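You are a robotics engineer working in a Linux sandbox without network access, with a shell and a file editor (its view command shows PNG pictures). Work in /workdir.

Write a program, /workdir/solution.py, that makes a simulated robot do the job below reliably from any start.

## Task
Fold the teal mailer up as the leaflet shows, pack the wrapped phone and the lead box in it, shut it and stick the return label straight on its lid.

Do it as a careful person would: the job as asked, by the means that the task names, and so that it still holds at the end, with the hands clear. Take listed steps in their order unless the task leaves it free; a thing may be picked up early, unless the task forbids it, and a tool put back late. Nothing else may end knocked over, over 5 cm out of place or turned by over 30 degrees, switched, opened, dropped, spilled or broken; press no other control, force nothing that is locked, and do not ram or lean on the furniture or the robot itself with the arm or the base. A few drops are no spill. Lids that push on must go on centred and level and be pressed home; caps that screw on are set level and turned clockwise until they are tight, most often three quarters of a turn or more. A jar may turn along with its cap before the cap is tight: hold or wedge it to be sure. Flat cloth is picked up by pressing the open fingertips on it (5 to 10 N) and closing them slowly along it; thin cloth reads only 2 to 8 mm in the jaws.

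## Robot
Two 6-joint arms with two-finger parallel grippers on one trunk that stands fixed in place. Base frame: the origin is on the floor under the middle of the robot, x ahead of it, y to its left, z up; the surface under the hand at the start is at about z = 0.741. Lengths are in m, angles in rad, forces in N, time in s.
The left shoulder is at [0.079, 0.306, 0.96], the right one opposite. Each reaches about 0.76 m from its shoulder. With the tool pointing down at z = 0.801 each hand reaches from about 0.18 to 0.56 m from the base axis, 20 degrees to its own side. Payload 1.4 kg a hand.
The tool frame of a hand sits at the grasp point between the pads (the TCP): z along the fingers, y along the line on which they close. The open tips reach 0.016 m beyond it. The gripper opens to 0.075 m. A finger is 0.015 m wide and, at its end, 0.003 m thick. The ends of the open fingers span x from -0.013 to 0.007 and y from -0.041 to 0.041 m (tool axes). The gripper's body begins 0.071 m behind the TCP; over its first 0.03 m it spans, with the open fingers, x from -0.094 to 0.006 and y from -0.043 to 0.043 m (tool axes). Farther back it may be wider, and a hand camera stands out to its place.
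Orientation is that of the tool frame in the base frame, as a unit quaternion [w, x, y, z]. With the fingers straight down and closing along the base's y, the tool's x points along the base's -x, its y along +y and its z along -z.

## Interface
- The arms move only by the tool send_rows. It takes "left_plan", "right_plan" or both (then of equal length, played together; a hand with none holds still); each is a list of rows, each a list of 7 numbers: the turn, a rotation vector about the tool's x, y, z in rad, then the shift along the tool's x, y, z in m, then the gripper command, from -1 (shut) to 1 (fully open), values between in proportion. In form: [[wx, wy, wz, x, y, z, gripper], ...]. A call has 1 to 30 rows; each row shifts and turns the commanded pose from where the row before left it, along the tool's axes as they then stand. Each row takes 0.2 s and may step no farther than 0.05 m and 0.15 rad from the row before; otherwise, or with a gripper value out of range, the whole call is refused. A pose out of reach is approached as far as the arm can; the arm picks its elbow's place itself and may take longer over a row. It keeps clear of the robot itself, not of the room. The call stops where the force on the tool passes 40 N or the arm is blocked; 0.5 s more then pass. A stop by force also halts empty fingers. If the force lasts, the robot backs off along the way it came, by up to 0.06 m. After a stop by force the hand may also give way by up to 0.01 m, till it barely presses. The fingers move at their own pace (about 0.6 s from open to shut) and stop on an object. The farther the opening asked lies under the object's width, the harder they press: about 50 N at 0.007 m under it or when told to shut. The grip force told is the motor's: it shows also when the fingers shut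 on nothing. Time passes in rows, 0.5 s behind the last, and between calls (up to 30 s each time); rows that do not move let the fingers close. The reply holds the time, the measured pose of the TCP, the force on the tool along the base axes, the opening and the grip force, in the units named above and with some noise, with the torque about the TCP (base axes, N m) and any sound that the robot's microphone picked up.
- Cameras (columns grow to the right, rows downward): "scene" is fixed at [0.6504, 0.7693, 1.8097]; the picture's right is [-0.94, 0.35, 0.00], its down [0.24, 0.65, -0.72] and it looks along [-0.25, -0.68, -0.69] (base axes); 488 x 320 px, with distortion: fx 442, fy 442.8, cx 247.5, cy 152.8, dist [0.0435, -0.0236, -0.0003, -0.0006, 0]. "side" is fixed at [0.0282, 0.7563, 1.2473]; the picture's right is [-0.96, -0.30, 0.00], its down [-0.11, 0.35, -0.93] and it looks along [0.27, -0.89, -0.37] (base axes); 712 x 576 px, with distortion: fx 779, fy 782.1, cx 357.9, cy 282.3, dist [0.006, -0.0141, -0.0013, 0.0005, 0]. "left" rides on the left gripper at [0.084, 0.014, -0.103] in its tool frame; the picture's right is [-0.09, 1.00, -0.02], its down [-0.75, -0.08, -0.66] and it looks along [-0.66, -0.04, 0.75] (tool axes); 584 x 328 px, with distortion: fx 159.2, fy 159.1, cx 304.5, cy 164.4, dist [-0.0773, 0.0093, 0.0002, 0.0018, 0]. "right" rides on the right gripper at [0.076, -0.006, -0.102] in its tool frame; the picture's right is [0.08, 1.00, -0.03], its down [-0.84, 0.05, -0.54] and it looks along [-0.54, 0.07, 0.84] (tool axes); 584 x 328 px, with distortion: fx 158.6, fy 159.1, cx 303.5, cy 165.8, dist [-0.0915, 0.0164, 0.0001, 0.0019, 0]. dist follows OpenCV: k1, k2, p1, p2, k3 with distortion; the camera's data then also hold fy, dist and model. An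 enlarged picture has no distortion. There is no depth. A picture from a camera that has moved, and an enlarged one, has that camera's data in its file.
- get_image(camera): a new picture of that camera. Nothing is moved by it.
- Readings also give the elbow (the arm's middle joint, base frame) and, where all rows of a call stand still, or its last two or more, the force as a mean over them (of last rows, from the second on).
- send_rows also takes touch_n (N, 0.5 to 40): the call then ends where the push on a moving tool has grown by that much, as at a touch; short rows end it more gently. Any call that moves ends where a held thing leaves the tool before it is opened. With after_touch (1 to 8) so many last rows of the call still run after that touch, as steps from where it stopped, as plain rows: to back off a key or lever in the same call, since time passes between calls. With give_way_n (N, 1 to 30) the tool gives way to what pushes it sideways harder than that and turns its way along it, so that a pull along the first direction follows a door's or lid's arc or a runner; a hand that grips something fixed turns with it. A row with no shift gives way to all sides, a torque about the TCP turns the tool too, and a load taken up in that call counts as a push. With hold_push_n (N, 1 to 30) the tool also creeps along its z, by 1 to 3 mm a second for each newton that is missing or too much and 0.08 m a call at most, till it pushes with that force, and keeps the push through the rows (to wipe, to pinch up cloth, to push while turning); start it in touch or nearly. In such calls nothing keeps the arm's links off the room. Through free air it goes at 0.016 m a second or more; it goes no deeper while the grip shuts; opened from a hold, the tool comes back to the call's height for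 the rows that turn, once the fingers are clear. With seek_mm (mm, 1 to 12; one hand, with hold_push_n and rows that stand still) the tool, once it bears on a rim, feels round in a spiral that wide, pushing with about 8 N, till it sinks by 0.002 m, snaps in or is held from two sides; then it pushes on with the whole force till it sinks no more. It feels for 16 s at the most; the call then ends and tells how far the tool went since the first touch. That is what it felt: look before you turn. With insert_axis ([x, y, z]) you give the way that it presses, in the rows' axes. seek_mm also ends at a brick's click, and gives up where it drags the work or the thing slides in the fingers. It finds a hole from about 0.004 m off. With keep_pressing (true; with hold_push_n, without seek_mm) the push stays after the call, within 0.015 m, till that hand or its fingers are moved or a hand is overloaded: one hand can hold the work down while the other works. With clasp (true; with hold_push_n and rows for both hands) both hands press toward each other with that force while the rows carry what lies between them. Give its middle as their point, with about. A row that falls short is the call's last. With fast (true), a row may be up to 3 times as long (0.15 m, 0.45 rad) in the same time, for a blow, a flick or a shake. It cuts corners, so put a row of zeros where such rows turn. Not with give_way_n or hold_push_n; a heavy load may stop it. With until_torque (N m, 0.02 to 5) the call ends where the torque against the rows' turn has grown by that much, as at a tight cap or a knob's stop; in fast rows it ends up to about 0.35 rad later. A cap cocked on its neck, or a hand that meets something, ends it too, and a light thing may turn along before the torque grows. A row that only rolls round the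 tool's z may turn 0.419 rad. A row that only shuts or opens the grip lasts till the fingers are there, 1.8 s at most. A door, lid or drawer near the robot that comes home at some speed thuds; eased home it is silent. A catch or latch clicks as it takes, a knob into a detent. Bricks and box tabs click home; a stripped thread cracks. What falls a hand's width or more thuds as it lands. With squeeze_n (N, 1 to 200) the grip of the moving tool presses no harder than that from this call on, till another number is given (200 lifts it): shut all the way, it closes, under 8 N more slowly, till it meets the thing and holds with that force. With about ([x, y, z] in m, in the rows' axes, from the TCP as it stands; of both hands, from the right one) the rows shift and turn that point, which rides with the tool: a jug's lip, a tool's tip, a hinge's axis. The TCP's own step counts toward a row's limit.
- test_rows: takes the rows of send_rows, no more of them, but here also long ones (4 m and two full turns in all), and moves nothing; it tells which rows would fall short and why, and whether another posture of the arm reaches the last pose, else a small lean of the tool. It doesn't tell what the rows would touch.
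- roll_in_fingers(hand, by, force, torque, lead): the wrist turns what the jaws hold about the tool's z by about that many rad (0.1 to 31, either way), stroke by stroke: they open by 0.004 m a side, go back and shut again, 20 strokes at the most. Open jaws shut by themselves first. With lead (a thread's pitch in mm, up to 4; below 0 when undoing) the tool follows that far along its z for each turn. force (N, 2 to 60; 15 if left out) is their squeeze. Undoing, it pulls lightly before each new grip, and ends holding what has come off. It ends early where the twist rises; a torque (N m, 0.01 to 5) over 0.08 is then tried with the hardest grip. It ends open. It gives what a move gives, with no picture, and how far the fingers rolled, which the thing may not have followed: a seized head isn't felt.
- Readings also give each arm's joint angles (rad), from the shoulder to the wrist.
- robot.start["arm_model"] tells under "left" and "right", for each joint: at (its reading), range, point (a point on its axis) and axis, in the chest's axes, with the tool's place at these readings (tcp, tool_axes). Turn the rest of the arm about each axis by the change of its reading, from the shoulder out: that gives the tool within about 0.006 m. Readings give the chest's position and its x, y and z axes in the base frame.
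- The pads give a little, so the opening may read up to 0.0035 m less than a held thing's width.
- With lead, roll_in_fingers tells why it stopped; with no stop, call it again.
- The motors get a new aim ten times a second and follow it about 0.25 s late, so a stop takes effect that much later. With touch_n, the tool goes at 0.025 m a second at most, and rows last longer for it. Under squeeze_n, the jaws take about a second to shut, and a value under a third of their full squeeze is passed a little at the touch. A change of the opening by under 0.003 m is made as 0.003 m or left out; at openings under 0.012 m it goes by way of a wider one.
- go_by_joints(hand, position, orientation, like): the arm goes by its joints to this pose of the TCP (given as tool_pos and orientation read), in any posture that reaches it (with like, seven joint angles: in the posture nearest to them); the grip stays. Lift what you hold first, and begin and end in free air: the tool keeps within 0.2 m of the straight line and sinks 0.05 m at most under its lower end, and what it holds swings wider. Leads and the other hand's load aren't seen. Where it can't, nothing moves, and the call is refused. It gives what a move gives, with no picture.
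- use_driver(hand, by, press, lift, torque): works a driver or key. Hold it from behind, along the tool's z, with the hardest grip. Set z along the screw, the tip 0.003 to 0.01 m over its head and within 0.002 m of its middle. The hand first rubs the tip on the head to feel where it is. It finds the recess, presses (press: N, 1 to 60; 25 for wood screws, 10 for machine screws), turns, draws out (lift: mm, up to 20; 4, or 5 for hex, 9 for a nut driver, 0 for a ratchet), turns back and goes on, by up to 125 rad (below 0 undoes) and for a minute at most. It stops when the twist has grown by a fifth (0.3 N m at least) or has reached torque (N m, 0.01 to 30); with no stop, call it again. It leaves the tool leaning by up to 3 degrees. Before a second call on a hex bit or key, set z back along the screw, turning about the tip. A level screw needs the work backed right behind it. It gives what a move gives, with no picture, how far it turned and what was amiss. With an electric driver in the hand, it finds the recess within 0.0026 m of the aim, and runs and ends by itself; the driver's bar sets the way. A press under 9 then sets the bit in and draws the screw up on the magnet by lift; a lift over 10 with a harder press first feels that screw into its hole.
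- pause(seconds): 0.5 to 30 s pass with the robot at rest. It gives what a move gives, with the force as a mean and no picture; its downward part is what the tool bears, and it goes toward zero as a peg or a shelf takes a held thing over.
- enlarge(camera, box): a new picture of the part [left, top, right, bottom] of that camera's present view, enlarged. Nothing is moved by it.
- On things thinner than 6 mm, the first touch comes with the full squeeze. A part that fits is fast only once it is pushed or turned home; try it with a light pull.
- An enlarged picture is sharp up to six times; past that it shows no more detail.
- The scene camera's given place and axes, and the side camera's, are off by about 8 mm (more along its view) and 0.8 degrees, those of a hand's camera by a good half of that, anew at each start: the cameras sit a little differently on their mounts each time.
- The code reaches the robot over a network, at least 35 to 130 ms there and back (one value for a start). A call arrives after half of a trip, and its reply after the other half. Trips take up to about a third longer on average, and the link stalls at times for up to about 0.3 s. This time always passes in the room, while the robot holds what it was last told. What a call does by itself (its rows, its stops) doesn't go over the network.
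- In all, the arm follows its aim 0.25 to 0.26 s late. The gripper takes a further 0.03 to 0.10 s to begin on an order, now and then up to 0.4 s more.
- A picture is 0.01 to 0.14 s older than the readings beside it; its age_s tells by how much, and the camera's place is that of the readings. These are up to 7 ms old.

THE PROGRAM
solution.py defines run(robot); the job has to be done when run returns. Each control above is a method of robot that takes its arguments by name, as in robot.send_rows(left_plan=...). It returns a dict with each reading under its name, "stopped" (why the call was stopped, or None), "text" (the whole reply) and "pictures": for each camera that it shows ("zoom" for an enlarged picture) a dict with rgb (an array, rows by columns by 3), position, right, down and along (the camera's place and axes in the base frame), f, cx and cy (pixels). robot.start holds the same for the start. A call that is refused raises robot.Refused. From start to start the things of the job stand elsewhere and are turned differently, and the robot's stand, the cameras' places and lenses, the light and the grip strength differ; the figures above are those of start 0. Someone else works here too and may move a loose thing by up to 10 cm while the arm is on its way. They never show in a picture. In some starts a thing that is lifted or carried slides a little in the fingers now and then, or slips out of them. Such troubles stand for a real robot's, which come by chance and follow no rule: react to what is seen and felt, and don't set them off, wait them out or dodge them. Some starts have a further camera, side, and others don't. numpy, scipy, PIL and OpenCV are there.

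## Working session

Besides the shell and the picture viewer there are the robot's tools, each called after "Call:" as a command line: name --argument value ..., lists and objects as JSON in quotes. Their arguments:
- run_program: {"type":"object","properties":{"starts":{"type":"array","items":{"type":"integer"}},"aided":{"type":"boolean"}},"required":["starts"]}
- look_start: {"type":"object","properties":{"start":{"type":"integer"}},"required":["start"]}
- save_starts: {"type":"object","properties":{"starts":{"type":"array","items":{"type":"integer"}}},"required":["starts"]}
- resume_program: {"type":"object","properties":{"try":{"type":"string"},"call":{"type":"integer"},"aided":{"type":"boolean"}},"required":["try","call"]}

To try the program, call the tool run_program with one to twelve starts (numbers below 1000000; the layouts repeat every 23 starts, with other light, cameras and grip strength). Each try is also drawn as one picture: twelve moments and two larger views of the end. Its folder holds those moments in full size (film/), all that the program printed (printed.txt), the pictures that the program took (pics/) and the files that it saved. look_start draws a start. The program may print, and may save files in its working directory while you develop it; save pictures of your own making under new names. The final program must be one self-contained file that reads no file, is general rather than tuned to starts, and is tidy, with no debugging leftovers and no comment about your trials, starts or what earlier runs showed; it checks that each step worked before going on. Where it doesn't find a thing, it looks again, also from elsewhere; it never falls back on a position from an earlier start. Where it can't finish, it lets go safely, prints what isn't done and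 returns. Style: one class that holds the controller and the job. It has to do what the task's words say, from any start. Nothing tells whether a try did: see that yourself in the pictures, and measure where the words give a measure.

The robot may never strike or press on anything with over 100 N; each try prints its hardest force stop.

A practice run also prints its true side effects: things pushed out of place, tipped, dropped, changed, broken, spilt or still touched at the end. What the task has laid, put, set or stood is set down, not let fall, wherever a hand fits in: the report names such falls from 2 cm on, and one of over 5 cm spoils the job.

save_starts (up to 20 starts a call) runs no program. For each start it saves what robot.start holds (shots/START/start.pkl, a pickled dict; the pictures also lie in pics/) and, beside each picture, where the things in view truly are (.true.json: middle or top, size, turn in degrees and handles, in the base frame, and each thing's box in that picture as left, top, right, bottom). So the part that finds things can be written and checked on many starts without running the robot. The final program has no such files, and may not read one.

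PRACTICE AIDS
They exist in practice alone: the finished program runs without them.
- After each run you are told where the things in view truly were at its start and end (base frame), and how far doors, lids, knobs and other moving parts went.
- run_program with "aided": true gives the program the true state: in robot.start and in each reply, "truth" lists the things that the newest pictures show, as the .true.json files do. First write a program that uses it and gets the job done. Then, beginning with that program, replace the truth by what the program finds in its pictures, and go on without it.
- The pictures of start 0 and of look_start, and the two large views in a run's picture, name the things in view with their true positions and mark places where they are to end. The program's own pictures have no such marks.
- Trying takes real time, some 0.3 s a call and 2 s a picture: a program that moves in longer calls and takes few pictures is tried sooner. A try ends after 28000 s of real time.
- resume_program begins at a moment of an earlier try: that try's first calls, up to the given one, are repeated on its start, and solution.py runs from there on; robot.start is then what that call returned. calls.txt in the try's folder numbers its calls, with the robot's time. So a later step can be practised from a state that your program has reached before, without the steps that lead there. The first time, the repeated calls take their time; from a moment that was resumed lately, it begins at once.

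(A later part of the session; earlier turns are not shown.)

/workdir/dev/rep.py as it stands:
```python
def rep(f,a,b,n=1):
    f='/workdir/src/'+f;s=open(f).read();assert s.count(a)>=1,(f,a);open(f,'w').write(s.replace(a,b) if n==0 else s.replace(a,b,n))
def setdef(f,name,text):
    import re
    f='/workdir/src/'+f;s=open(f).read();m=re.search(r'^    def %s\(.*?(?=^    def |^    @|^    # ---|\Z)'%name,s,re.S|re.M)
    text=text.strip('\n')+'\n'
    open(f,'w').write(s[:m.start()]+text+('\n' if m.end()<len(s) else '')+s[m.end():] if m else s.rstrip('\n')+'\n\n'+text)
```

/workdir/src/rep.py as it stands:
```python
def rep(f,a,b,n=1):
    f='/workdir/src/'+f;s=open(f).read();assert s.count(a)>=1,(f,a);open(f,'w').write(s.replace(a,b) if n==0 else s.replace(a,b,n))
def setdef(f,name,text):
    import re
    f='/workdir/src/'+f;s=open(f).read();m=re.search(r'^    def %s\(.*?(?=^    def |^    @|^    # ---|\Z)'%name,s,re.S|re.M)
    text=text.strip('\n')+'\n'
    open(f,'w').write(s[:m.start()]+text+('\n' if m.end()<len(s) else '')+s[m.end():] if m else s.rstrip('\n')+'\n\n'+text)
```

```bash
cd /workdir/src; cat d_things.py f_label.py; cat off.py
```

```text
    # ------------------------------------------------------------ loose things

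    def spot(self, views, thing, around, half):
        """Poses of whatever looks like a thing's top, in a square around a point at that height."""
        steps = np.arange(-half, half + 1.0)
        grid = np.dstack([*np.meshgrid(steps, steps), np.zeros((len(steps),) * 2)]) + around
        rgb = np.max([self.sample(view.rgb, self.project(view, grid), 0) for view in views], axis=0)
        rgb = cv2.GaussianBlur(rgb, (0, 0), 0.7)
        mask = cv2.morphologyEx(thing.mark(rgb), cv2.MORPH_OPEN, np.ones((3, 3), np.uint8))
        found = []
        for contour in cv2.findContours(mask, cv2.RETR_LIST, cv2.CHAIN_APPROX_SIMPLE)[0]:
            middle, size, angle = cv2.minAreaRect(contour)
            misfit = (abs(np.sort(size)[::-1] - thing.mark_size) / np.sqrt(thing.mark_size)).max()
            if misfit < 1.7 and -cv2.contourArea(contour, True) > 0.55 * np.prod(size):
                place = around + np.r_[np.subtract(middle, half), 0]
                found.append((misfit, pose(place, rz(angle + 90 * (size[1] > size[0])))))
        return [top for _, top in sorted(found, key=lambda pair: pair[0])]

    def survey(self, hand, things, rejected=()):
        """Look from one place after another till each thing has shown twice at a spot that is not a rejected one."""
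        sightings = {thing: [] for thing in things}
        for looker, (x, y, height, out, back, roll) in product((hand, OTHER[hand]), LOOKOUTS):
            sign, table, height = SIDE[looker], self.box[2, 3] - CARD, height + things[0].size[2]
            axes = rz(-90) @ ry(sign * out) @ rx(back) @ rz(sign * roll) @ DOWN
            self.fly(looker, Aim(pose((x, -sign * y, table + height), axes), 0), height)
            views = [self.view(looker, corner=corner) for corner in product((-1, 1), repeat=2)]
            for thing, before in list(sightings.items()):
                found = self.spot(views, thing, np.array([500, -sign * 230, table + thing.size[2]]), 340)
                found = [top for top in found if all(norm((top - old)[:2, 3]) > 25 for old in rejected)]
                again = [top for top in found if any(norm((top - old)[:2, 3]) < 14 for old in before)]
                before += found
                if again:
                    self.places[thing] = again[0]
                    del sightings[thing]
            if not sightings:
                return
        raise Unfinished("the " + " and the ".join(thing.name for thing in sightings) + " could not be found")

    def check_place(self, hand, thing):
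        """Look closely at where a thing was; its shift since then, or None if it is gone."""
        old = self.places[thing]
        view = self.view(hand, apply(old, lattice((-100, -80, 0), (100, 80, 0), 100)))
        found = self.spot([view], thing, old[:3, 3], 150)
        if not found:
            return None
        turn = wrap(heading(found[0]) - heading(old), 180)
        self.places[thing] = pose(found[0][:3, 3], rz(heading(old) + turn))
        return norm((found[0] - old)[:2, 3]) + abs(turn)

    def plan_grasp(self, thing, goal):
        """The best way to carry a thing: its cost, the hand's pose against the thing, and the thing's last pose."""
        top, options = self.places[thing], []
        other = LEAD_BOX if thing is PHONE else PHONE
        for flip, pitch, tilt in product((0, 180), (0, -15, 15, -30, 30), (0, -10, 10)):
            grasp = pose((0, 0, 5 + abs(tilt) / 3 - thing.size[2]), rz(flip) @ rx(180 + tilt) @ ry(pitch))
            cost = self.shortfall("left", top @ grasp) + abs(pitch) / 30 + abs(tilt) / 5
            if cost < 12:
                for end in (goal, goal @ pose(axes=rz(180))):
                    turn = abs(heading(inv(top) @ end))
                    options.append((cost + self.shortfall("left", end @ grasp) + turn / 200, grasp, end))
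        shifted = [(cost + abs(shift) / 20, pose((shift, 0, 0)) @ grasp, end)
                   for cost, grasp, end in options for shift in (0, -15, 15, -28, 28)]
        cramped = [max(0, 8 - clearance(self.bulk(Aim(top @ grasp, thing.size[1] + 17)), self.places[other], other.size))
                   for _, grasp, _ in shifted]
        return min([(cost + tight / 2, *rest) for (cost, *rest), tight in zip(shifted, cramped)],
                   key=lambda option: option[0], default=(np.inf, None, None))

    def slide_into_reach(self, thing):
        """Slide a thing that lies too far or too near to be grasped, with the fingertips on its top."""
        top = self.places[thing]
        away = (top[:3, 3] - self.arms["left"].points[0]) * (1, 1, 0)
        bearing = np.degrees(np.arctan2(away[1], away[0]))
        spots = [pose(top[:3, 3], rz(bearing - 90) @ rx(lean) @ rz(roll) @ DOWN)
                 for roll, lean in product((-90, 0, 90), (*range(20, 60, 5), 0, -20, -40))]
        spot = min(spots, key=lambda frame: round(self.shortfall("left", frame) + self.shortfall("left", raised(frame, 30))))
        shift = pose((70, 0, 0) if norm(away) < 300 else -away / norm(away) * np.clip(norm(away) - 470, 50, 130))
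        self.fly("left", Aim(raised(spot, 25), 0), 70)
        self.move("left", spot, Aim(spot, 0, (0, 0, -7)), Aim(shift @ spot, 0, (0, 0, -7)), shift @ spot,
                  raised(shift @ spot, 60), speed=50)
        self.survey("left", [thing])

    def holds(self, thing):
        return abs(self.opening("left") - thing.size[1]) < 11

    def approach(self, thing, goal):
        """Bring the open hand over a thing; the grasp and the thing's last pose as planned, or None."""
        hand, hidden = "left", False
        for _ in range(5):
            top = self.places[thing]
            _, grasp, end = self.plan_grasp(thing, goal)
            if grasp is None:
                self.slide_into_reach(thing)
                continue
            self.fly(hand, Aim(top @ grasp @ pose((0, 0, -70)), OPEN), 110)
            shift = self.check_place(hand, thing)
            if shift is None and not hidden:
                self.survey(hand, [thing])
                hidden = norm((top - self.places[thing])[:2, 3]) < 14
            elif shift is None or shift < 20:
                return grasp, end
        return None

    def pick_up(self, thing, goal):
        """Lift a thing just clear of the other one; the hand's pose against the thing at its goal, or None."""
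        hand, plan = "left", self.approach(thing, goal)
        if plan is None:
            return None
        grasp, end = plan
        spot = self.places[thing] @ grasp
        self.move(hand, Aim(raised(spot, 30), thing.size[1] + 17))
        self.settle(hand, 2)
        self.move(hand, spot, speed=50)
        self.squeeze(hand, thing.squeeze, thing.size[1] - 18)
        self.wait(0.5)
        self.note('grasp', thing.name, untwist(grasp), self.opening(hand))
        if self.holds(thing) and self.move(hand, raised(spot, LOW_CARRY), speed=120) and self.holds(thing):
            return inv(goal) @ end @ grasp
        self.open_and_find(thing)
        return None

    def open_and_find(self, thing):
        """Open and lift the left hand, and see where a thing lies now."""
        self.release("left", OPEN)
        self.move("left", raised(self.arms["left"].goal, max(0, self.box[2, 3] + 90 - self.arms["left"].goal[2, 3])))
        if self.check_place("left", thing) is None:
            self.survey("left", [thing])

    def bring(self, thing, spot, height=LOW_CARRY):
        """Take the held thing over a place of the hand; False, with the thing found anew, if it has slipped out."""
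        self.move("left", *[raised(frame, self.box[2, 3] + height + 5 - frame[2, 3])
                            for frame in (self.arms["left"].goal, spot)], speed=120)
        self.settle("left", 2)
        if self.holds(thing):
            return True
        self.open_and_find(thing)
        return False

    def set_down(self, thing, goal, hold, slant=np.eye(4)):
        """Lower the held thing to its goal, let it go, and see where it lies."""
        hand = "left"
        self.move(hand, goal @ hold, speed=60)
        self.release(hand, min(OPEN, max(self.opening(hand), thing.size[1]) + 8))
        self.move(hand, raised(slant @ self.arms[hand].goal, 80))
        self.places[thing] = pose(goal[:3, 3], rz(heading(goal)))
        self.open_and_find(thing)

    def carry(self, thing, goal):
        """Move a thing to another place on the table."""
        hold = self.pick_up(thing, goal)
        if hold is not None and self.bring(thing, goal @ hold):
            self.set_down(thing, goal, hold)

    def put_in(self, thing, level):
        """Lay a thing in the mailer with its top at a level: turned beside it, and on a slant that clears the lid."""
        goal = self.box @ pose((0, 7, level + thing.size[1] / 2 * sin(6)), rx(6))
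        beside, slant = (self.box @ pose((u, -28, 0), rx(6)) @ inv(self.box) for u in (-250, 0))
        hold = self.pick_up(thing, goal)
        if hold is None:
            return
        source = raised(self.arms["left"].goal, -LOW_CARRY) @ inv(hold)
        for offset, height in ((beside, LOW_CARRY), (slant, HIGH_CARRY)):
            if not self.bring(thing, offset @ goal @ hold, height):
                return
            if self.has_moved("right"):
                if self.bring(thing, source @ hold, height):
                    self.set_down(thing, source, hold)
                return
        self.set_down(thing, goal, hold, slant)

    def clear_away(self, left):
        """Set the phone and the lead box down beyond a line on the left."""
        self.survey("left", [PHONE, LEAD_BOX])
        front = np.clip(self.box[0, 3] - 70, 310, 420)
        spots = lattice((front, left + 75, self.box[2, 3] - CARD), (front + 100, left + 175, self.box[2, 3] - CARD), 20)
        for _ in range(7):
            plans = []
            for thing, other in ((PHONE, LEAD_BOX), (LEAD_BOX, PHONE)):
                top = self.places[thing]
                if footprint(top, thing.size)[:, 1].min() < left - 10 or top[0, 3] > 560:
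                    goals = [pose(spot + (0, 0, thing.size[2]), rz(90)) for spot in spots]
                    taken = np.vstack([footprint(self.places[other], other.size), self.outline()])
                    goal = min(goals, key=lambda goal: 20 * max(0, 35 - clearance(taken, goal, thing.size))
                               + goal[1, 3] + abs(goal[0, 3] - front - 100 * (thing is PHONE)) / 2)
                    plans.append((self.plan_grasp(thing, goal)[0] + top[0, 3] / 200, thing, goal))
            if not plans:
                return
            self.carry(*min(plans, key=lambda plan: plan[0])[1:])
            self.things()
        raise Unfinished("the phone and the lead box could not be moved off the blank")

    # ------------------------------------------------------------ the label

    def fit_label(self, views, top, reach=12):
        """The pose near a guess at which the label's outline is palest inside, and the share of it that is."""
        rim = lattice((-30, -45, 0), (30, 45, 0), 3)
        outward = np.trunc(rim / (30, 45, 1))
        rim, outward = (part[abs(outward).sum(1) == 1] for part in (rim, outward))
        for reach in (reach, reach / 4, reach / 16):
            steps = np.linspace(-reach, reach, 11)
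            tops = np.array([top @ pose((u, v, 0), rz(turn)) for u, v, turn in product(steps, repeat=3)])
            lines = np.array([rim + side * max(0.8, reach / 5) * outward for side in (-1, 1)])
            points = np.einsum("tij,snj->stni", tops[:, :3, :3], lines) + tops[:, None, :3, 3]
            shades = [self.sample(view.rgb[..., 0], self.project(view, points)) for view in views]
            contrast = np.nan_to_num([(inside - outside) / (inside + 10) for inside, outside in shades])
            best = contrast.clip(-0.1, 0.5).mean((0, 2)).argmax()
            top = tops[best]
        return top, (contrast[:, best].max(0) > 0.15).mean()

    def find_label(self):
        """The label's pose on its feeder, with v running from the free end into the feeder."""
        doubted = []
        for _ in range(4):
            self.survey("right", [LABEL], doubted[1:])
            top = pose(self.places[LABEL][:3, 3], rz(wrap(heading(self.places[LABEL]), 180) - 90))
            above = [pose(top[:3, 3] + (-40, 0, 90), rz(-90) @ rx(back) @ DOWN) for back in (10, 0, 20, 30)]
            self.fly("right", Aim(min(above, key=lambda spot: round(self.shortfall("right", spot))), OPEN), 160)
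            top, share = self.fit_label([self.view("right", footprint(top, (100, 130, 0)))], top)
            self.lerr(top, 'found %.2f' % share)
            if share > 0.6:
                return top
            doubted.append(self.places[LABEL])
        raise Unfinished("the return label's outline could not be made out")

    @staticmethod
    def on_label(top, grip, pitch, v=-33, w=0, gap=0):
        """An aim with the fingers above and below a label's near end; the grip is the hand's swing and roll."""
        return Aim(top @ pose((0, v, w), rx(90 - pitch) @ ry(grip[0]) @ rz(grip[1]) @ DOWN), gap)

    def pitches(self, top, grip, least):
        """The pitches, from the least up, at which the right hand reaches a label's near end."""
        return (pitch for pitch in range(least, 50, 5) if all(
            self.shortfall("right", self.on_label(top, grip, pitch, v, w).pose) < 1 for v, w in ((-58, 0), (-33, 50))))

    def laying(self, top, grip, pitch, slope, lift=0):
        """An aim at which the pinched label slopes down to where its far end is to lie, or to a lift over that."""
        return self.on_label(top, grip, pitch, 45 - 78 * cos(slope), 78 * sin(slope) + lift)

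    def plan_pinch(self, top):
        """The flattest grip and pitch with which the right hand gets to the label, and on to the lid."""
        goal, options = self.box @ LABEL_SEAT, []
        for grip in product((0, -15, 15, -30, 30, 45), (90, -90)):
            last = next(self.pitches(goal, grip, 20), None)
            options += [(max(15, first) + last / 2 + abs(grip[0]) / 8 - grip[1] / 30, grip, first, last)
                        for first in self.pitches(top, grip, 10) if last]
        for _, grip, first, last in sorted(options):
            way = self.flight(self.arms["right"].goal, self.on_label(top, grip, first, -60), 150)
            way += self.flight(self.on_label(top, grip, first).pose, self.on_label(goal, grip, last, -60), 155)
            if self.passable("right", way):
                return grip, first
        raise Unfinished("the return label is out of reach")

    def take_label(self):
        """Pinch the label's free end and lift it off its feeder; the grip that holds it."""
        hand, top = "right", self.find_label()
        grip, pitch = self.plan_pinch(top)
        self.note('grip', grip, pitch)
        self.fly(hand, self.on_label(top, grip, pitch, -60, 0, 26), 150)
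        self.settle(hand)
        self.move(hand, self.on_label(top, grip, pitch, gap=26), speed=30)
        self.settle(hand)
        self.grip(hand, 13)
        self.squeeze(hand, LABEL.squeeze)
        self.move(hand, self.on_label(top, grip, pitch, w=10), self.on_label(top, grip, pitch, -35, 60), speed=25)
        return grip

    def aim_label(self, grip):
        """Hang the label over the lid and see how it sits in the fingers; the pitch and the seat to aim for, or None."""
        source = self.arms["right"].goal
        for _ in range(3):
            goal = self.box @ LABEL_SEAT
            pitch = next(self.pitches(goal, grip, 20), 50)
            self.fly("right", self.laying(goal, grip, pitch, pitch + 8, 14), 155)
            self.settle("right")
            self.fly("left", self.at("left", -60, 40, 150, 15, 0, 90, OPEN), 150)
            if not self.has_moved("left"):
                break
            self.ready("left")
            self.fly("right", Aim(source), 155)
            self.look(hands=["left"])
            self.put_in_place()
        hanging = goal @ pose((0, 45, 14), rx(-pitch - 8)) @ pose((0, -45, 1))
        seen, share = self.fit_label([self.view("left", footprint(hanging, (100, 130, 0)))], hanging)
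        self.lab('hanging %d %.2f %s %.1f gap %.1f' % (pitch, share, (inv(hanging) @ seen)[:2, 3], heading(inv(hanging) @ seen), self.opening("right")));self.snap('left', footprint(hanging, (100, 130, 0)))
        return (pitch, goal @ inv(seen) @ hanging) if share > 0.45 else None

    def lay_label(self, grip, pitch, seat):
        """Lay the label on the lid from its far end, hold it while the fingers slide off, and press it all over."""
        def pad(v, w, force=0, gap=0, lean=(25, 0, 90)):
            return self.at("left", -LABEL_SEAT[0, 3], v, w, *lean, gap, push=(0, 0, -force))

        self.move("right", self.laying(seat, grip, pitch, pitch + 8, 14),
                  *[self.laying(seat, grip, pitch, slope) for slope in (pitch + 8, 18, 10, 3)], speed=15)
        self.move("left", pad(35, 75))
        self.move("left", pad(35, 57), pad(35, 57, 3), pad(35, 66), pad(9, 66), pad(9, 57), pad(9, 57, 4), speed=30)
        self.lab('pressed')
        self.move("right", self.on_label(seat, grip, pitch, w=8))
        self.release("right", 13)
        self.move("right", self.on_label(seat, grip, pitch, -70, 11, 13), speed=15)
        self.ready("right")
        self.let_go("left")
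        for gap, way in ((14, -1), (44, 1)):
            self.move("left", *[pad(v, w, force, gap, (0, 20, 0)) for v in way * np.arange(-40, 41, 10)
                                for w, force in ((68, 0), (57, 0), (57, 4), (57, 4), (68, 0))], speed=40)

    def stick_label(self):
        for _ in range(3):
            self.ready("left")
            grip = self.take_label()
            aim = self.aim_label(grip)
            if aim:
                return self.lay_label(grip, *aim)
        raise Unfinished("the return label could not be taken from its feeder")

    def inspect(self):
        """See that the lid is still shut and the label straight on it, and take the hands away."""
        self.fly("left", self.at("left", -20, 10, 130, 5, 22, 0, OPEN), 110)
        self.look(hands=["left"])
        goal = self.box @ LABEL_SEAT
        seen, share = self.fit_label([self.view("left", footprint(goal, (100, 130, 0)))], goal)
        self.snap('left', footprint(goal, (200, 130, 0)))
        self.ready(*HANDS)
        self.look("lid")
        self.lab('end %.2f %s %.1f' % (share, (inv(goal) @ seen)[:2, 3], heading(inv(goal) @ seen)))
        if self.folds["lid"] < 85:
            raise Unfinished("the lid has sprung open")
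        if share < 0.5 or distance(seen, goal) > 12:
            raise Unfinished("the return label does not lie straight on the lid")
import pickle,glob,sys,numpy as np,cv2
sys.path.insert(0,'/workdir/src')
from lib import *
from rep import *
np.set_printoptions(suppress=True, linewidth=220, precision=1)
def job(run,name):
    f=sorted(glob.glob(f'/workdir/runs/{run}*/ck_{name}.pkl'))[0]
    j=Packer.__new__(Packer);j.__dict__.update(pickle.load(open(f,'rb'))['d']);j.note=print;return j
def mkview(t):
    rgb=cv2.imdecode(t[3],1).astype(np.float32);return View(t[0],t[1],t[2],rgb,*Packer.find_teal(rgb))
G=np.array(list(product(np.arange(-208,210,6.),np.arange(-112,280,6.),[0])));G=np.vstack([G[panel_at(G)<255],EDGES.place-0.6*EDGES.outward]);GP=panel_at(G);G,GP=G[GP<255],GP[GP<255]
def skin(j,folds=None):
    f=(j.box@panel_frames(folds or j.folds))[GP];return np.einsum('nij,nj->ni',f[:,:3,:3],G)+f[:,:3,3]
def sbox(p,lo,hi):
    b=abs(p-np.add(lo,hi)/2)-np.subtract(hi,lo)/2;return norm(np.maximum(b,0),axis=1)+np.minimum(b.max(1),0)
def sdf(T,gap,pts):
    p=apply(inv(T),pts);d=-p[:,2];Z=[0,14,28,47,61,70,86]
    e=np.interp(d,Z,[-6,-18,-30,-47,-70,-98,-98]);t=np.minimum(np.interp(d,Z,[2.3,4.5,6.7,14,20,24,24]),max(43-gap/2,12));y=abs(p[:,1])-gap/2
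    b=np.c_[np.maximum(p[:,0]-6,(e-p[:,0])*.72),np.maximum(-y if gap>1 else -9,(y-t)*.97),np.maximum(-d,d-86)]
    cyl=np.c_[norm(p[:,:2]-(-44,0),axis=1)-32,abs(d-160)-55]
    S=lambda b:norm(np.maximum(b,0),axis=1)+np.minimum(b.max(1),0)
    return dict(fin=S(b),body=np.minimum(sbox(p,(-98,-43,-108),(6,43,-86)),S(cyl)),cam=np.minimum(sbox(p,(70,-25,-150),(103,25,-112)),sbox(p,(-20,-6,-140),(75,6,-125))))
def short(n): return ''.join(w[0] for w in n.split()) if 'wing' not in n else n[0]+'W'
def cmd(j,h,a,s=1):
    q=j.solve(h,a.pose);return j.chain(h,q+s*np.array(a.push)@j.jacobian(h,q)[:3]/STIFFNESS)
def apart(j,h,a,b,modes=((0,0),(1,1))):
    R=[]
    for s,t in modes:
        A,B=cmd(j,h,a,s),cmd(j,OTHER[h],b,t)
        seg=lambda P:np.vstack([np.linspace(a,b,12) for a,b in zip(P[2:],P[3:])])
        R.append((min(d.min() for d in sdf(B[0],b.gap,j.bulk(Aim(A[0],a.gap))).values()),norm(seg(A[1])[:,None]-seg(B[1]),axis=2).min()))
    return np.min(R,axis=0)
def rate(j,hand,aim,folds=None,lim=8):
    """short text of what is tight at an aim"""
    out=[];gap=aim.gap or 0
    s=j.shortfall(hand,aim.pose,aim.push)
    if s>.6: out.append('REACH%.0f'%s)
    B=j.bulk(Aim(aim.pose,gap));h=B[2*len(FINGER):,2].min()-j.box[2,3]
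    if h<32: out.append('table%.0f'%h)
    for k,d in sdf(aim.pose,gap,skin(j,folds)).items():
        for i,n in enumerate(NAMES):
            m=d[GP==i].min()
            if m<(lim if k!='fin' else lim/2): out.append('%s/%s%.0f'%(k[0],short(n),m))
    o=j.arms[OTHER[hand]];m,k=apart(j,hand,Aim(aim.pose,gap,aim.push),Aim(o.goal,o.gap,o.push))
    if m<25: out.append('OTHER%.0f'%m)
    if k<100: out.append('ARMS%.0f'%k)
    return ' '.join(out)
class Dry(Packer):
    def read_joints(s,h): return s.arms[h].joints
    def send(s,p): return True
    def wait(s,t): pass
    def squeeze(s,h,f,gap=0):
        s.arms[h].gap=gap;return 1.8
    def shot(s,*a,**k): pass
    def where(s,*a,**k): pass
    snap=report=things=peek=see=checkpoint=where
    def ang(s,n): return 0
    def opening(s,h): return s.arms[h].gap
    def look(s,*names,**k):
        for n in names: s.folds[n]=88
    def settle(s,*a): pass
    def trial(s,*a): pass
    def against(s,hand,name,angle,*a,**k):
        r=Packer.against(s,hand,name,angle,*a,**k);i0=NAMES.index(name);p=apply(inv(s.box@panel_frames({**s.folds,name:angle})[i0]),s.bulk(r)[:2*len(FINGER)]);p=p[panel_at(p)==i0];s.touch[r.pose.tobytes()]=abs(p[p[:,2].argmax(),:2]).round();s.memo[r.pose.tobytes()]={name:angle};return r
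    def track(s,hand,aim,count):
        m=s.memo.get(aim.pose.tobytes(),{})
        r=rate(s,hand,Aim(aim.pose,s.arms[hand].gap if aim.gap is None else aim.gap),{**s.folds,**m},s.lim)
        if r and r!=s.last: print(' ',hand[0],(apply(inv(s.box),aim.pose[:3,3])*(SIDE[hand],1,1)).round().astype(int),*[round(x) for x in m.values()],r,s.touch.get(aim.pose.tobytes(),''))
        s.last=r
        try: return Packer.track(s,hand,aim,count)
        except Unfinished: s.arms[hand].goal=aim.pose;s.arms[hand].joints=s.solve(hand,aim.pose);print('  UNREACHABLE');return []
def dry(run,name,X=400,Y=0,yaw=-90,**folds):
    j=job(run,name);j.__class__=Dry;j.memo={};j.touch={};j.lim=8;j.note=lambda *a:0;j.last='';j.box=pose((X,Y,j.box[2,3]),rz(yaw))
    for n in NAMES: j.folds[n]=folds.get(short(n),0)
    for h,a in j.arms.items(): a.goal=j.rest_pose(h);a.joints=j.solve(h,a.goal);a.push=np.zeros(3);a.astray=False
    return j
def overlay(j,views,w=520,crop=True):
    r=[]
    for v in views:
        im=np.clip(v.rgb*1.25,0,255).astype(np.uint8)[...,::-1].copy();im[v.vote==0]=im[v.vote==0]//2+(60,0,60);k=3;im=cv2.resize(im,None,fx=k,fy=k)
        px=j.visible_edges(v,j.box,j.folds)[1]
        for p in px: cv2.circle(im,tuple(np.int32(p*k+1).tolist()),2,(0,0,255),-1)
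        if crop and len(px):
            c=(px.min(0)+px.max(0))/2*k;h=(np.ptp(px,axis=0)/(1,.7)).max()*k*.58
            im=cv2.getRectSubPix(im,(int(2*h),int(1.4*h)),tuple(c))
        r.append(cv2.resize(im[::-1,::-1],(w,int(.7*w)),interpolation=cv2.INTER_AREA))
    return np.hstack(r)
def relook(code):
    a,b,c=code.split('/');d=pickle.load(open(f'/workdir/runs/{a}_start{b}/look{int(c):04d}.pkl','rb'))
    j=Packer.__new__(Packer);j.locked=d.get('locked',set());j.box=d['box'];j.folds=dict(d['folds']);V=[mkview(v) for v in d['views']];j.found=j.interpret(V,list(d['ranges']));return j,V,d

import json
def pics(run):
    R=[]
    for f in sorted(glob.glob(f'/workdir/runs/{run}/pics/*_zoom.json'),key=lambda f:int(f.split('/')[-1].split('_')[0])):
        c=json.load(open(f));c['n']=int(f.split('/')[-1].split('_')[0]);c['file']=f[:-4]+'png';R.append(c)
    return R
def picview(c):
    rgb=cv2.GaussianBlur(cv2.imread(c['file'])[...,::-1].astype(np.float32),(0,0),.7)
    return View(Packer.camera_pose(c),c['f'],np.array([c['cx'],c['cy']]),rgb,None,None)
def surveys(run):
    P=pics(run);R=[];k=0
    while k<len(P)-3:
        if all(P[k+i]['n']==P[k]['n']+i and norm(np.subtract(P[k+i]['position'],P[k]['position']))<.002 for i in range(4)): R.append(P[k:k+4]);k+=4
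        else: k+=1
    return R
def ortho(views,around,half):
    steps=np.arange(-half,half+1.);grid=np.dstack([*np.meshgrid(steps,steps),np.zeros((len(steps),)*2)])+around
    return cv2.GaussianBlur(np.max([Packer.sample(v.rgb,Packer.project(v,grid),0) for v in views],axis=0),(0,0),.7)
```

```bash
cd /workdir; dev/S 111_start4 fold_back sr . 170; dev/S 111_start0 fold_front sl . 170 | head -40
```

```text
# 111_start4
[257] look 340 0.92 [426.  98.] -91.7 bw=84(84)
[257] watch 1
[277] look 421 0.70 [436.  97.] -92.5 fw=50 bw=81
[280] look 182 0.59 [436.  97.] -92.7 fw=51(50) bw=81(81)
[280] watch 1
[285] pressed 0 l (65.7,-34.1,21.6) miss (-2,-15,-3) F (1,-7,5) gap 0.0 fw=141 bw=81 lfe=-6 lbe=-8 rfe=-6 rbe=-9
[293] look 581 0.72 [437.  98.] -92.4 fw=79 bw=81 lfe=-1(-1) rfe=-1(-1)
[296] look 311 0.77 [438.  98.] -92.7 fw=79(81) bw=81(81)
[296] watch 1
[302] look 253 0.63 [440. 100.] -92.7 fw=80(81) bw=82(81)
[302] watch 4
[306] look 283 0.70 [439.  99.] -92.6 fw=86(88) bw=80(79)
[315] look 298 0.74 [437.  98.] -92.6 fw=87(88) bw=84(84)
[320] over 148 l (53.0,36.8,16.6) miss (-0,-0,3) F (1,-3,1) gap 0.0 fw=88 bw=73 lbe=150
[326] over 148 l (58.1,-29.5,11.6) miss (0,-0,-1) F (2,3,-2) gap 0.0 fw=88 bw=73 lfe=149 lbe=86 rbe=-9
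[337] look 486 0.58 [437.  98.] -92.5 fw=80 bw=73 lfe=79(86) lbe=84(86)
[339] look 260 0.65 [438.  98.] -92.6 fw=80(81) bw=73(73)
[339] watch 2
[345] look 204 0.51 [439.  97.] -92.7 fw=79(81) bw=74(73)
[345] watch 2
[349] look 240 0.60 [435.  98.] -92.5 fw=87(89) bw=73(73)
[354] over 148 r (55.9,36.3,15.7) miss (1,-1,-1) F (2,-3,2) gap 0.0 fw=89 bw=72 lfe=85 lbe=86 rbe=148
[361] over 148 r (58.3,-29.8,11.6) miss (2,1,-1) F (-0,1,1) gap 0.0 fw=89 bw=65 lfe=85 lbe=86 rfe=149 rbe=85
[372] look 482 0.56 [435. 100.] -92.1 fw=80 bw=65 rfe=85(86) rbe=84(85)
[375] look 263 0.61 [436.  99.] -92.4 fw=80(82) bw=65(65)
[375] watch 1
[378] look 211 0.49 [437.  99.] -92.6 fw=80(82) bw=66(65)
[378] watch 1
[382] look 235 0.55 [437. 100.] -91.7 fw=87(89) bw=66(66)
[388]  (1,-1,0) yaw -0 fw=89 bw=92 lfe=85
[388] drawn r (89.5,17.5,19.6) miss (0,-1,-10) F (-3,6,3) gap 1.6 
[401] look 382 0.44 [436. 100.] -91.7 fw=83 bw=81
[403] look 290 0.67 [437. 100.] -91.6 fw=80(82) bw=81(82)
[403] watch 1
[405] look 241 0.56 [437. 100.] -91.6 fw=81(82) bw=81(82)
[405] watch 1
[409] set 10.0 r (89.3,8.7,9.5) miss (0,-0,-0) F (1,-1,-1) gap 20.0 fw=82 bw=82 lfe=85 rfe=85 rbe=85
[412] look 247 0.57 [437. 103.] -92.1 fw=80(82) bw=81(82)
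[419] set 13.0 r (88.7,9.2,12.3) miss (-0,0,-1) F (0,-0,-3) gap 20.4 fw=82 bw=82 lfe=85 lbe=86 rfe=86 rbe=86
[422] look 259 0.60 [438. 102.] -92.2 fw=86(87) bw=88(89)
[432]  (5,2,0) yaw 0 lfe=90 low=90 lwt=74 liw=13 rbe=91
[432] bent l (44.2,-6.5,65.2) miss (-2,2,5) F (0,1,3) gap 55.6 
  !! call 440 t703 ['left_plan']  heard: click, click
[444]  (3,3,0) yaw -1 fw=88 lfe=90 low=90 lwt=90 liw=91 rbe=90
[444] down l (88.0,-13.9,8.4) miss (-3,-12,-10) F (-1,-1,17) gap 6.4 
[458] look 420 0.50 [440. 102.] -93.0 fw=88 bw=89
[461] look 252 0.59 [441. 100.] -92.9 fw=86(88) bw=90(90)
[461] watch 2
[463] look 218 0.51 [441. 100.] -92.9 fw=86(88) bw=90(90)
[463] watch 2
[467] set 9.0 l (90.1,9.7,8.8) miss (1,1,-0) F (1,-4,2) gap 20.0 fw=88 bw=90 lfe=90 lbe=90 low=90 lwt=90 liw=91 rfe=86
[470] look 225 0.53 [441. 105.] -93.2 fw=86(88) bw=90(90)
[480]  (-1,1,0) yaw -1 fw=88 rbe=90 row=90 rwt=77 riw=12
[480] bent r (41.6,-6.6,64.3) miss (-4,2,4) F (4,-2,2) gap 55.6 
  !! call 486 t763 ['right_plan']  heard: click, click
[490]  (-0,2,0) yaw 0 fw=88 row=90 rwt=88 riw=92
[490] down r (88.3,-9.8,5.0) miss (-3,-8,-13) F (-2,-0,9) gap 6.8 
[504] look 419 0.51 [442. 107.] -93.0 fw=86 bw=90
# 111_start0
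[290] look 352 0.87 [425.  61.] -90.0 fw=80(81) bw=81(80)
[290] watch 1
[293] look 275 0.68 [426.  61.] -89.8 fw=80(81) bw=81(80)
[293] watch 1
[297] look 312 0.77 [424.  60.] -90.9 fw=87(89) bw=80(80)
[306] look 315 0.78 [423.  59.] -91.4 fw=88(89) bw=83(83)
[312] over 148 l (55.7,31.4,8.5) miss (1,-4,-5) F (1,-3,2) gap 0.0 fw=89 bw=64 lbe=134 lW=-2
[318] over 148 l (58.9,-30.6,7.5) miss (1,-1,-5) F (1,2,-2) gap 0.0 fw=89 bw=62 lfe=156 lbe=78
[329] look 627 0.76 [426.  58.] -91.5 fw=80 bw=61 lfe=85(89) lbe=76(78)
[331] look 276 0.69 [426.  57.] -91.5 fw=80(82) bw=62(62)
[331] watch 1
[335] look 228 0.57 [426.  57.] -91.6 fw=80(82) bw=62(62)
[335] watch 1
[339] look 242 0.61 [423.  57.] -91.7 fw=87(88) bw=63(63)
[344] over 148 r (53.7,40.4,18.8) miss (0,-2,-1) F (3,-3,2) gap 0.0 fw=88 bw=69 lfe=89 lbe=78 rbe=152
[350] over 148 r (59.1,-29.9,11.2) miss (1,-1,-1) F (-0,3,-2) gap 0.0 fw=88 bw=69 lfe=89 lbe=78 rfe=148 rbe=87
[361] look 415 0.48 [423.  59.] -91.3 fw=80 bw=69 rfe=84(85) rbe=86(87)
[364] look 278 0.65 [424.  58.] -91.6 fw=80(82) bw=70(70)
[364] watch 2
[370] look 222 0.52 [425.  58.] -91.7 fw=80(81) bw=70(70)
[370] watch 2
[374] look 245 0.57 [420.  58.] -91.5 fw=87(89) bw=70(69)
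[380]  (1,-1,0) yaw -0 fw=89 bw=92
[380] drawn r (88.5,17.6,26.7) miss (-0,-1,-3) F (-2,3,3) gap 1.9 
[393] look 405 0.47 [418.  59.] -91.7 fw=83 bw=83
[395] look 315 0.73 [419.  58.] -92.0 fw=81(82) bw=83(83)
[395] watch 1
[397] look 276 0.64 [419.  58.] -92.0 fw=81(82) bw=83(83)
[397] watch 1
[399] set 10.0 r (88.3,8.6,10.2) miss (-1,-0,0) F (3,-2,2) gap 20.4 fw=82 bw=83 lfe=89 rfe=84 rbe=87
[402] look 281 0.66 [419.  59.] -92.4 fw=85(86) bw=88(88)
[412]  (5,-0,0) yaw -1 fw=86 lwt=26 rfe=90
[412] bent l (47.0,-11.9,55.2) miss (1,-4,-4) F (1,1,2) gap 55.0 
[421]  (0,-1,0) yaw -1 fw=87 lwt=26
[421] down l (88.6,-3.9,12.9) miss (-2,-2,-5) F (-0,1,11) gap 1.9 
[429]  (0,-1,0) yaw -1 fw=87 lwt=26
[429] down l (88.8,-5.2,11.6) miss (-2,-3,-6) F (0,2,14) gap 1.7 
[439] set 15.0 r (86.2,7.5,14.0) miss (-3,-2,-1) F (-2,0,-2) gap 19.7 fw=82 lfe=89 lbe=78 low=4 lwt=26 rfe=85 rbe=87
[448]  (-3,0,0) yaw -2 fw=92 lwt=26
```

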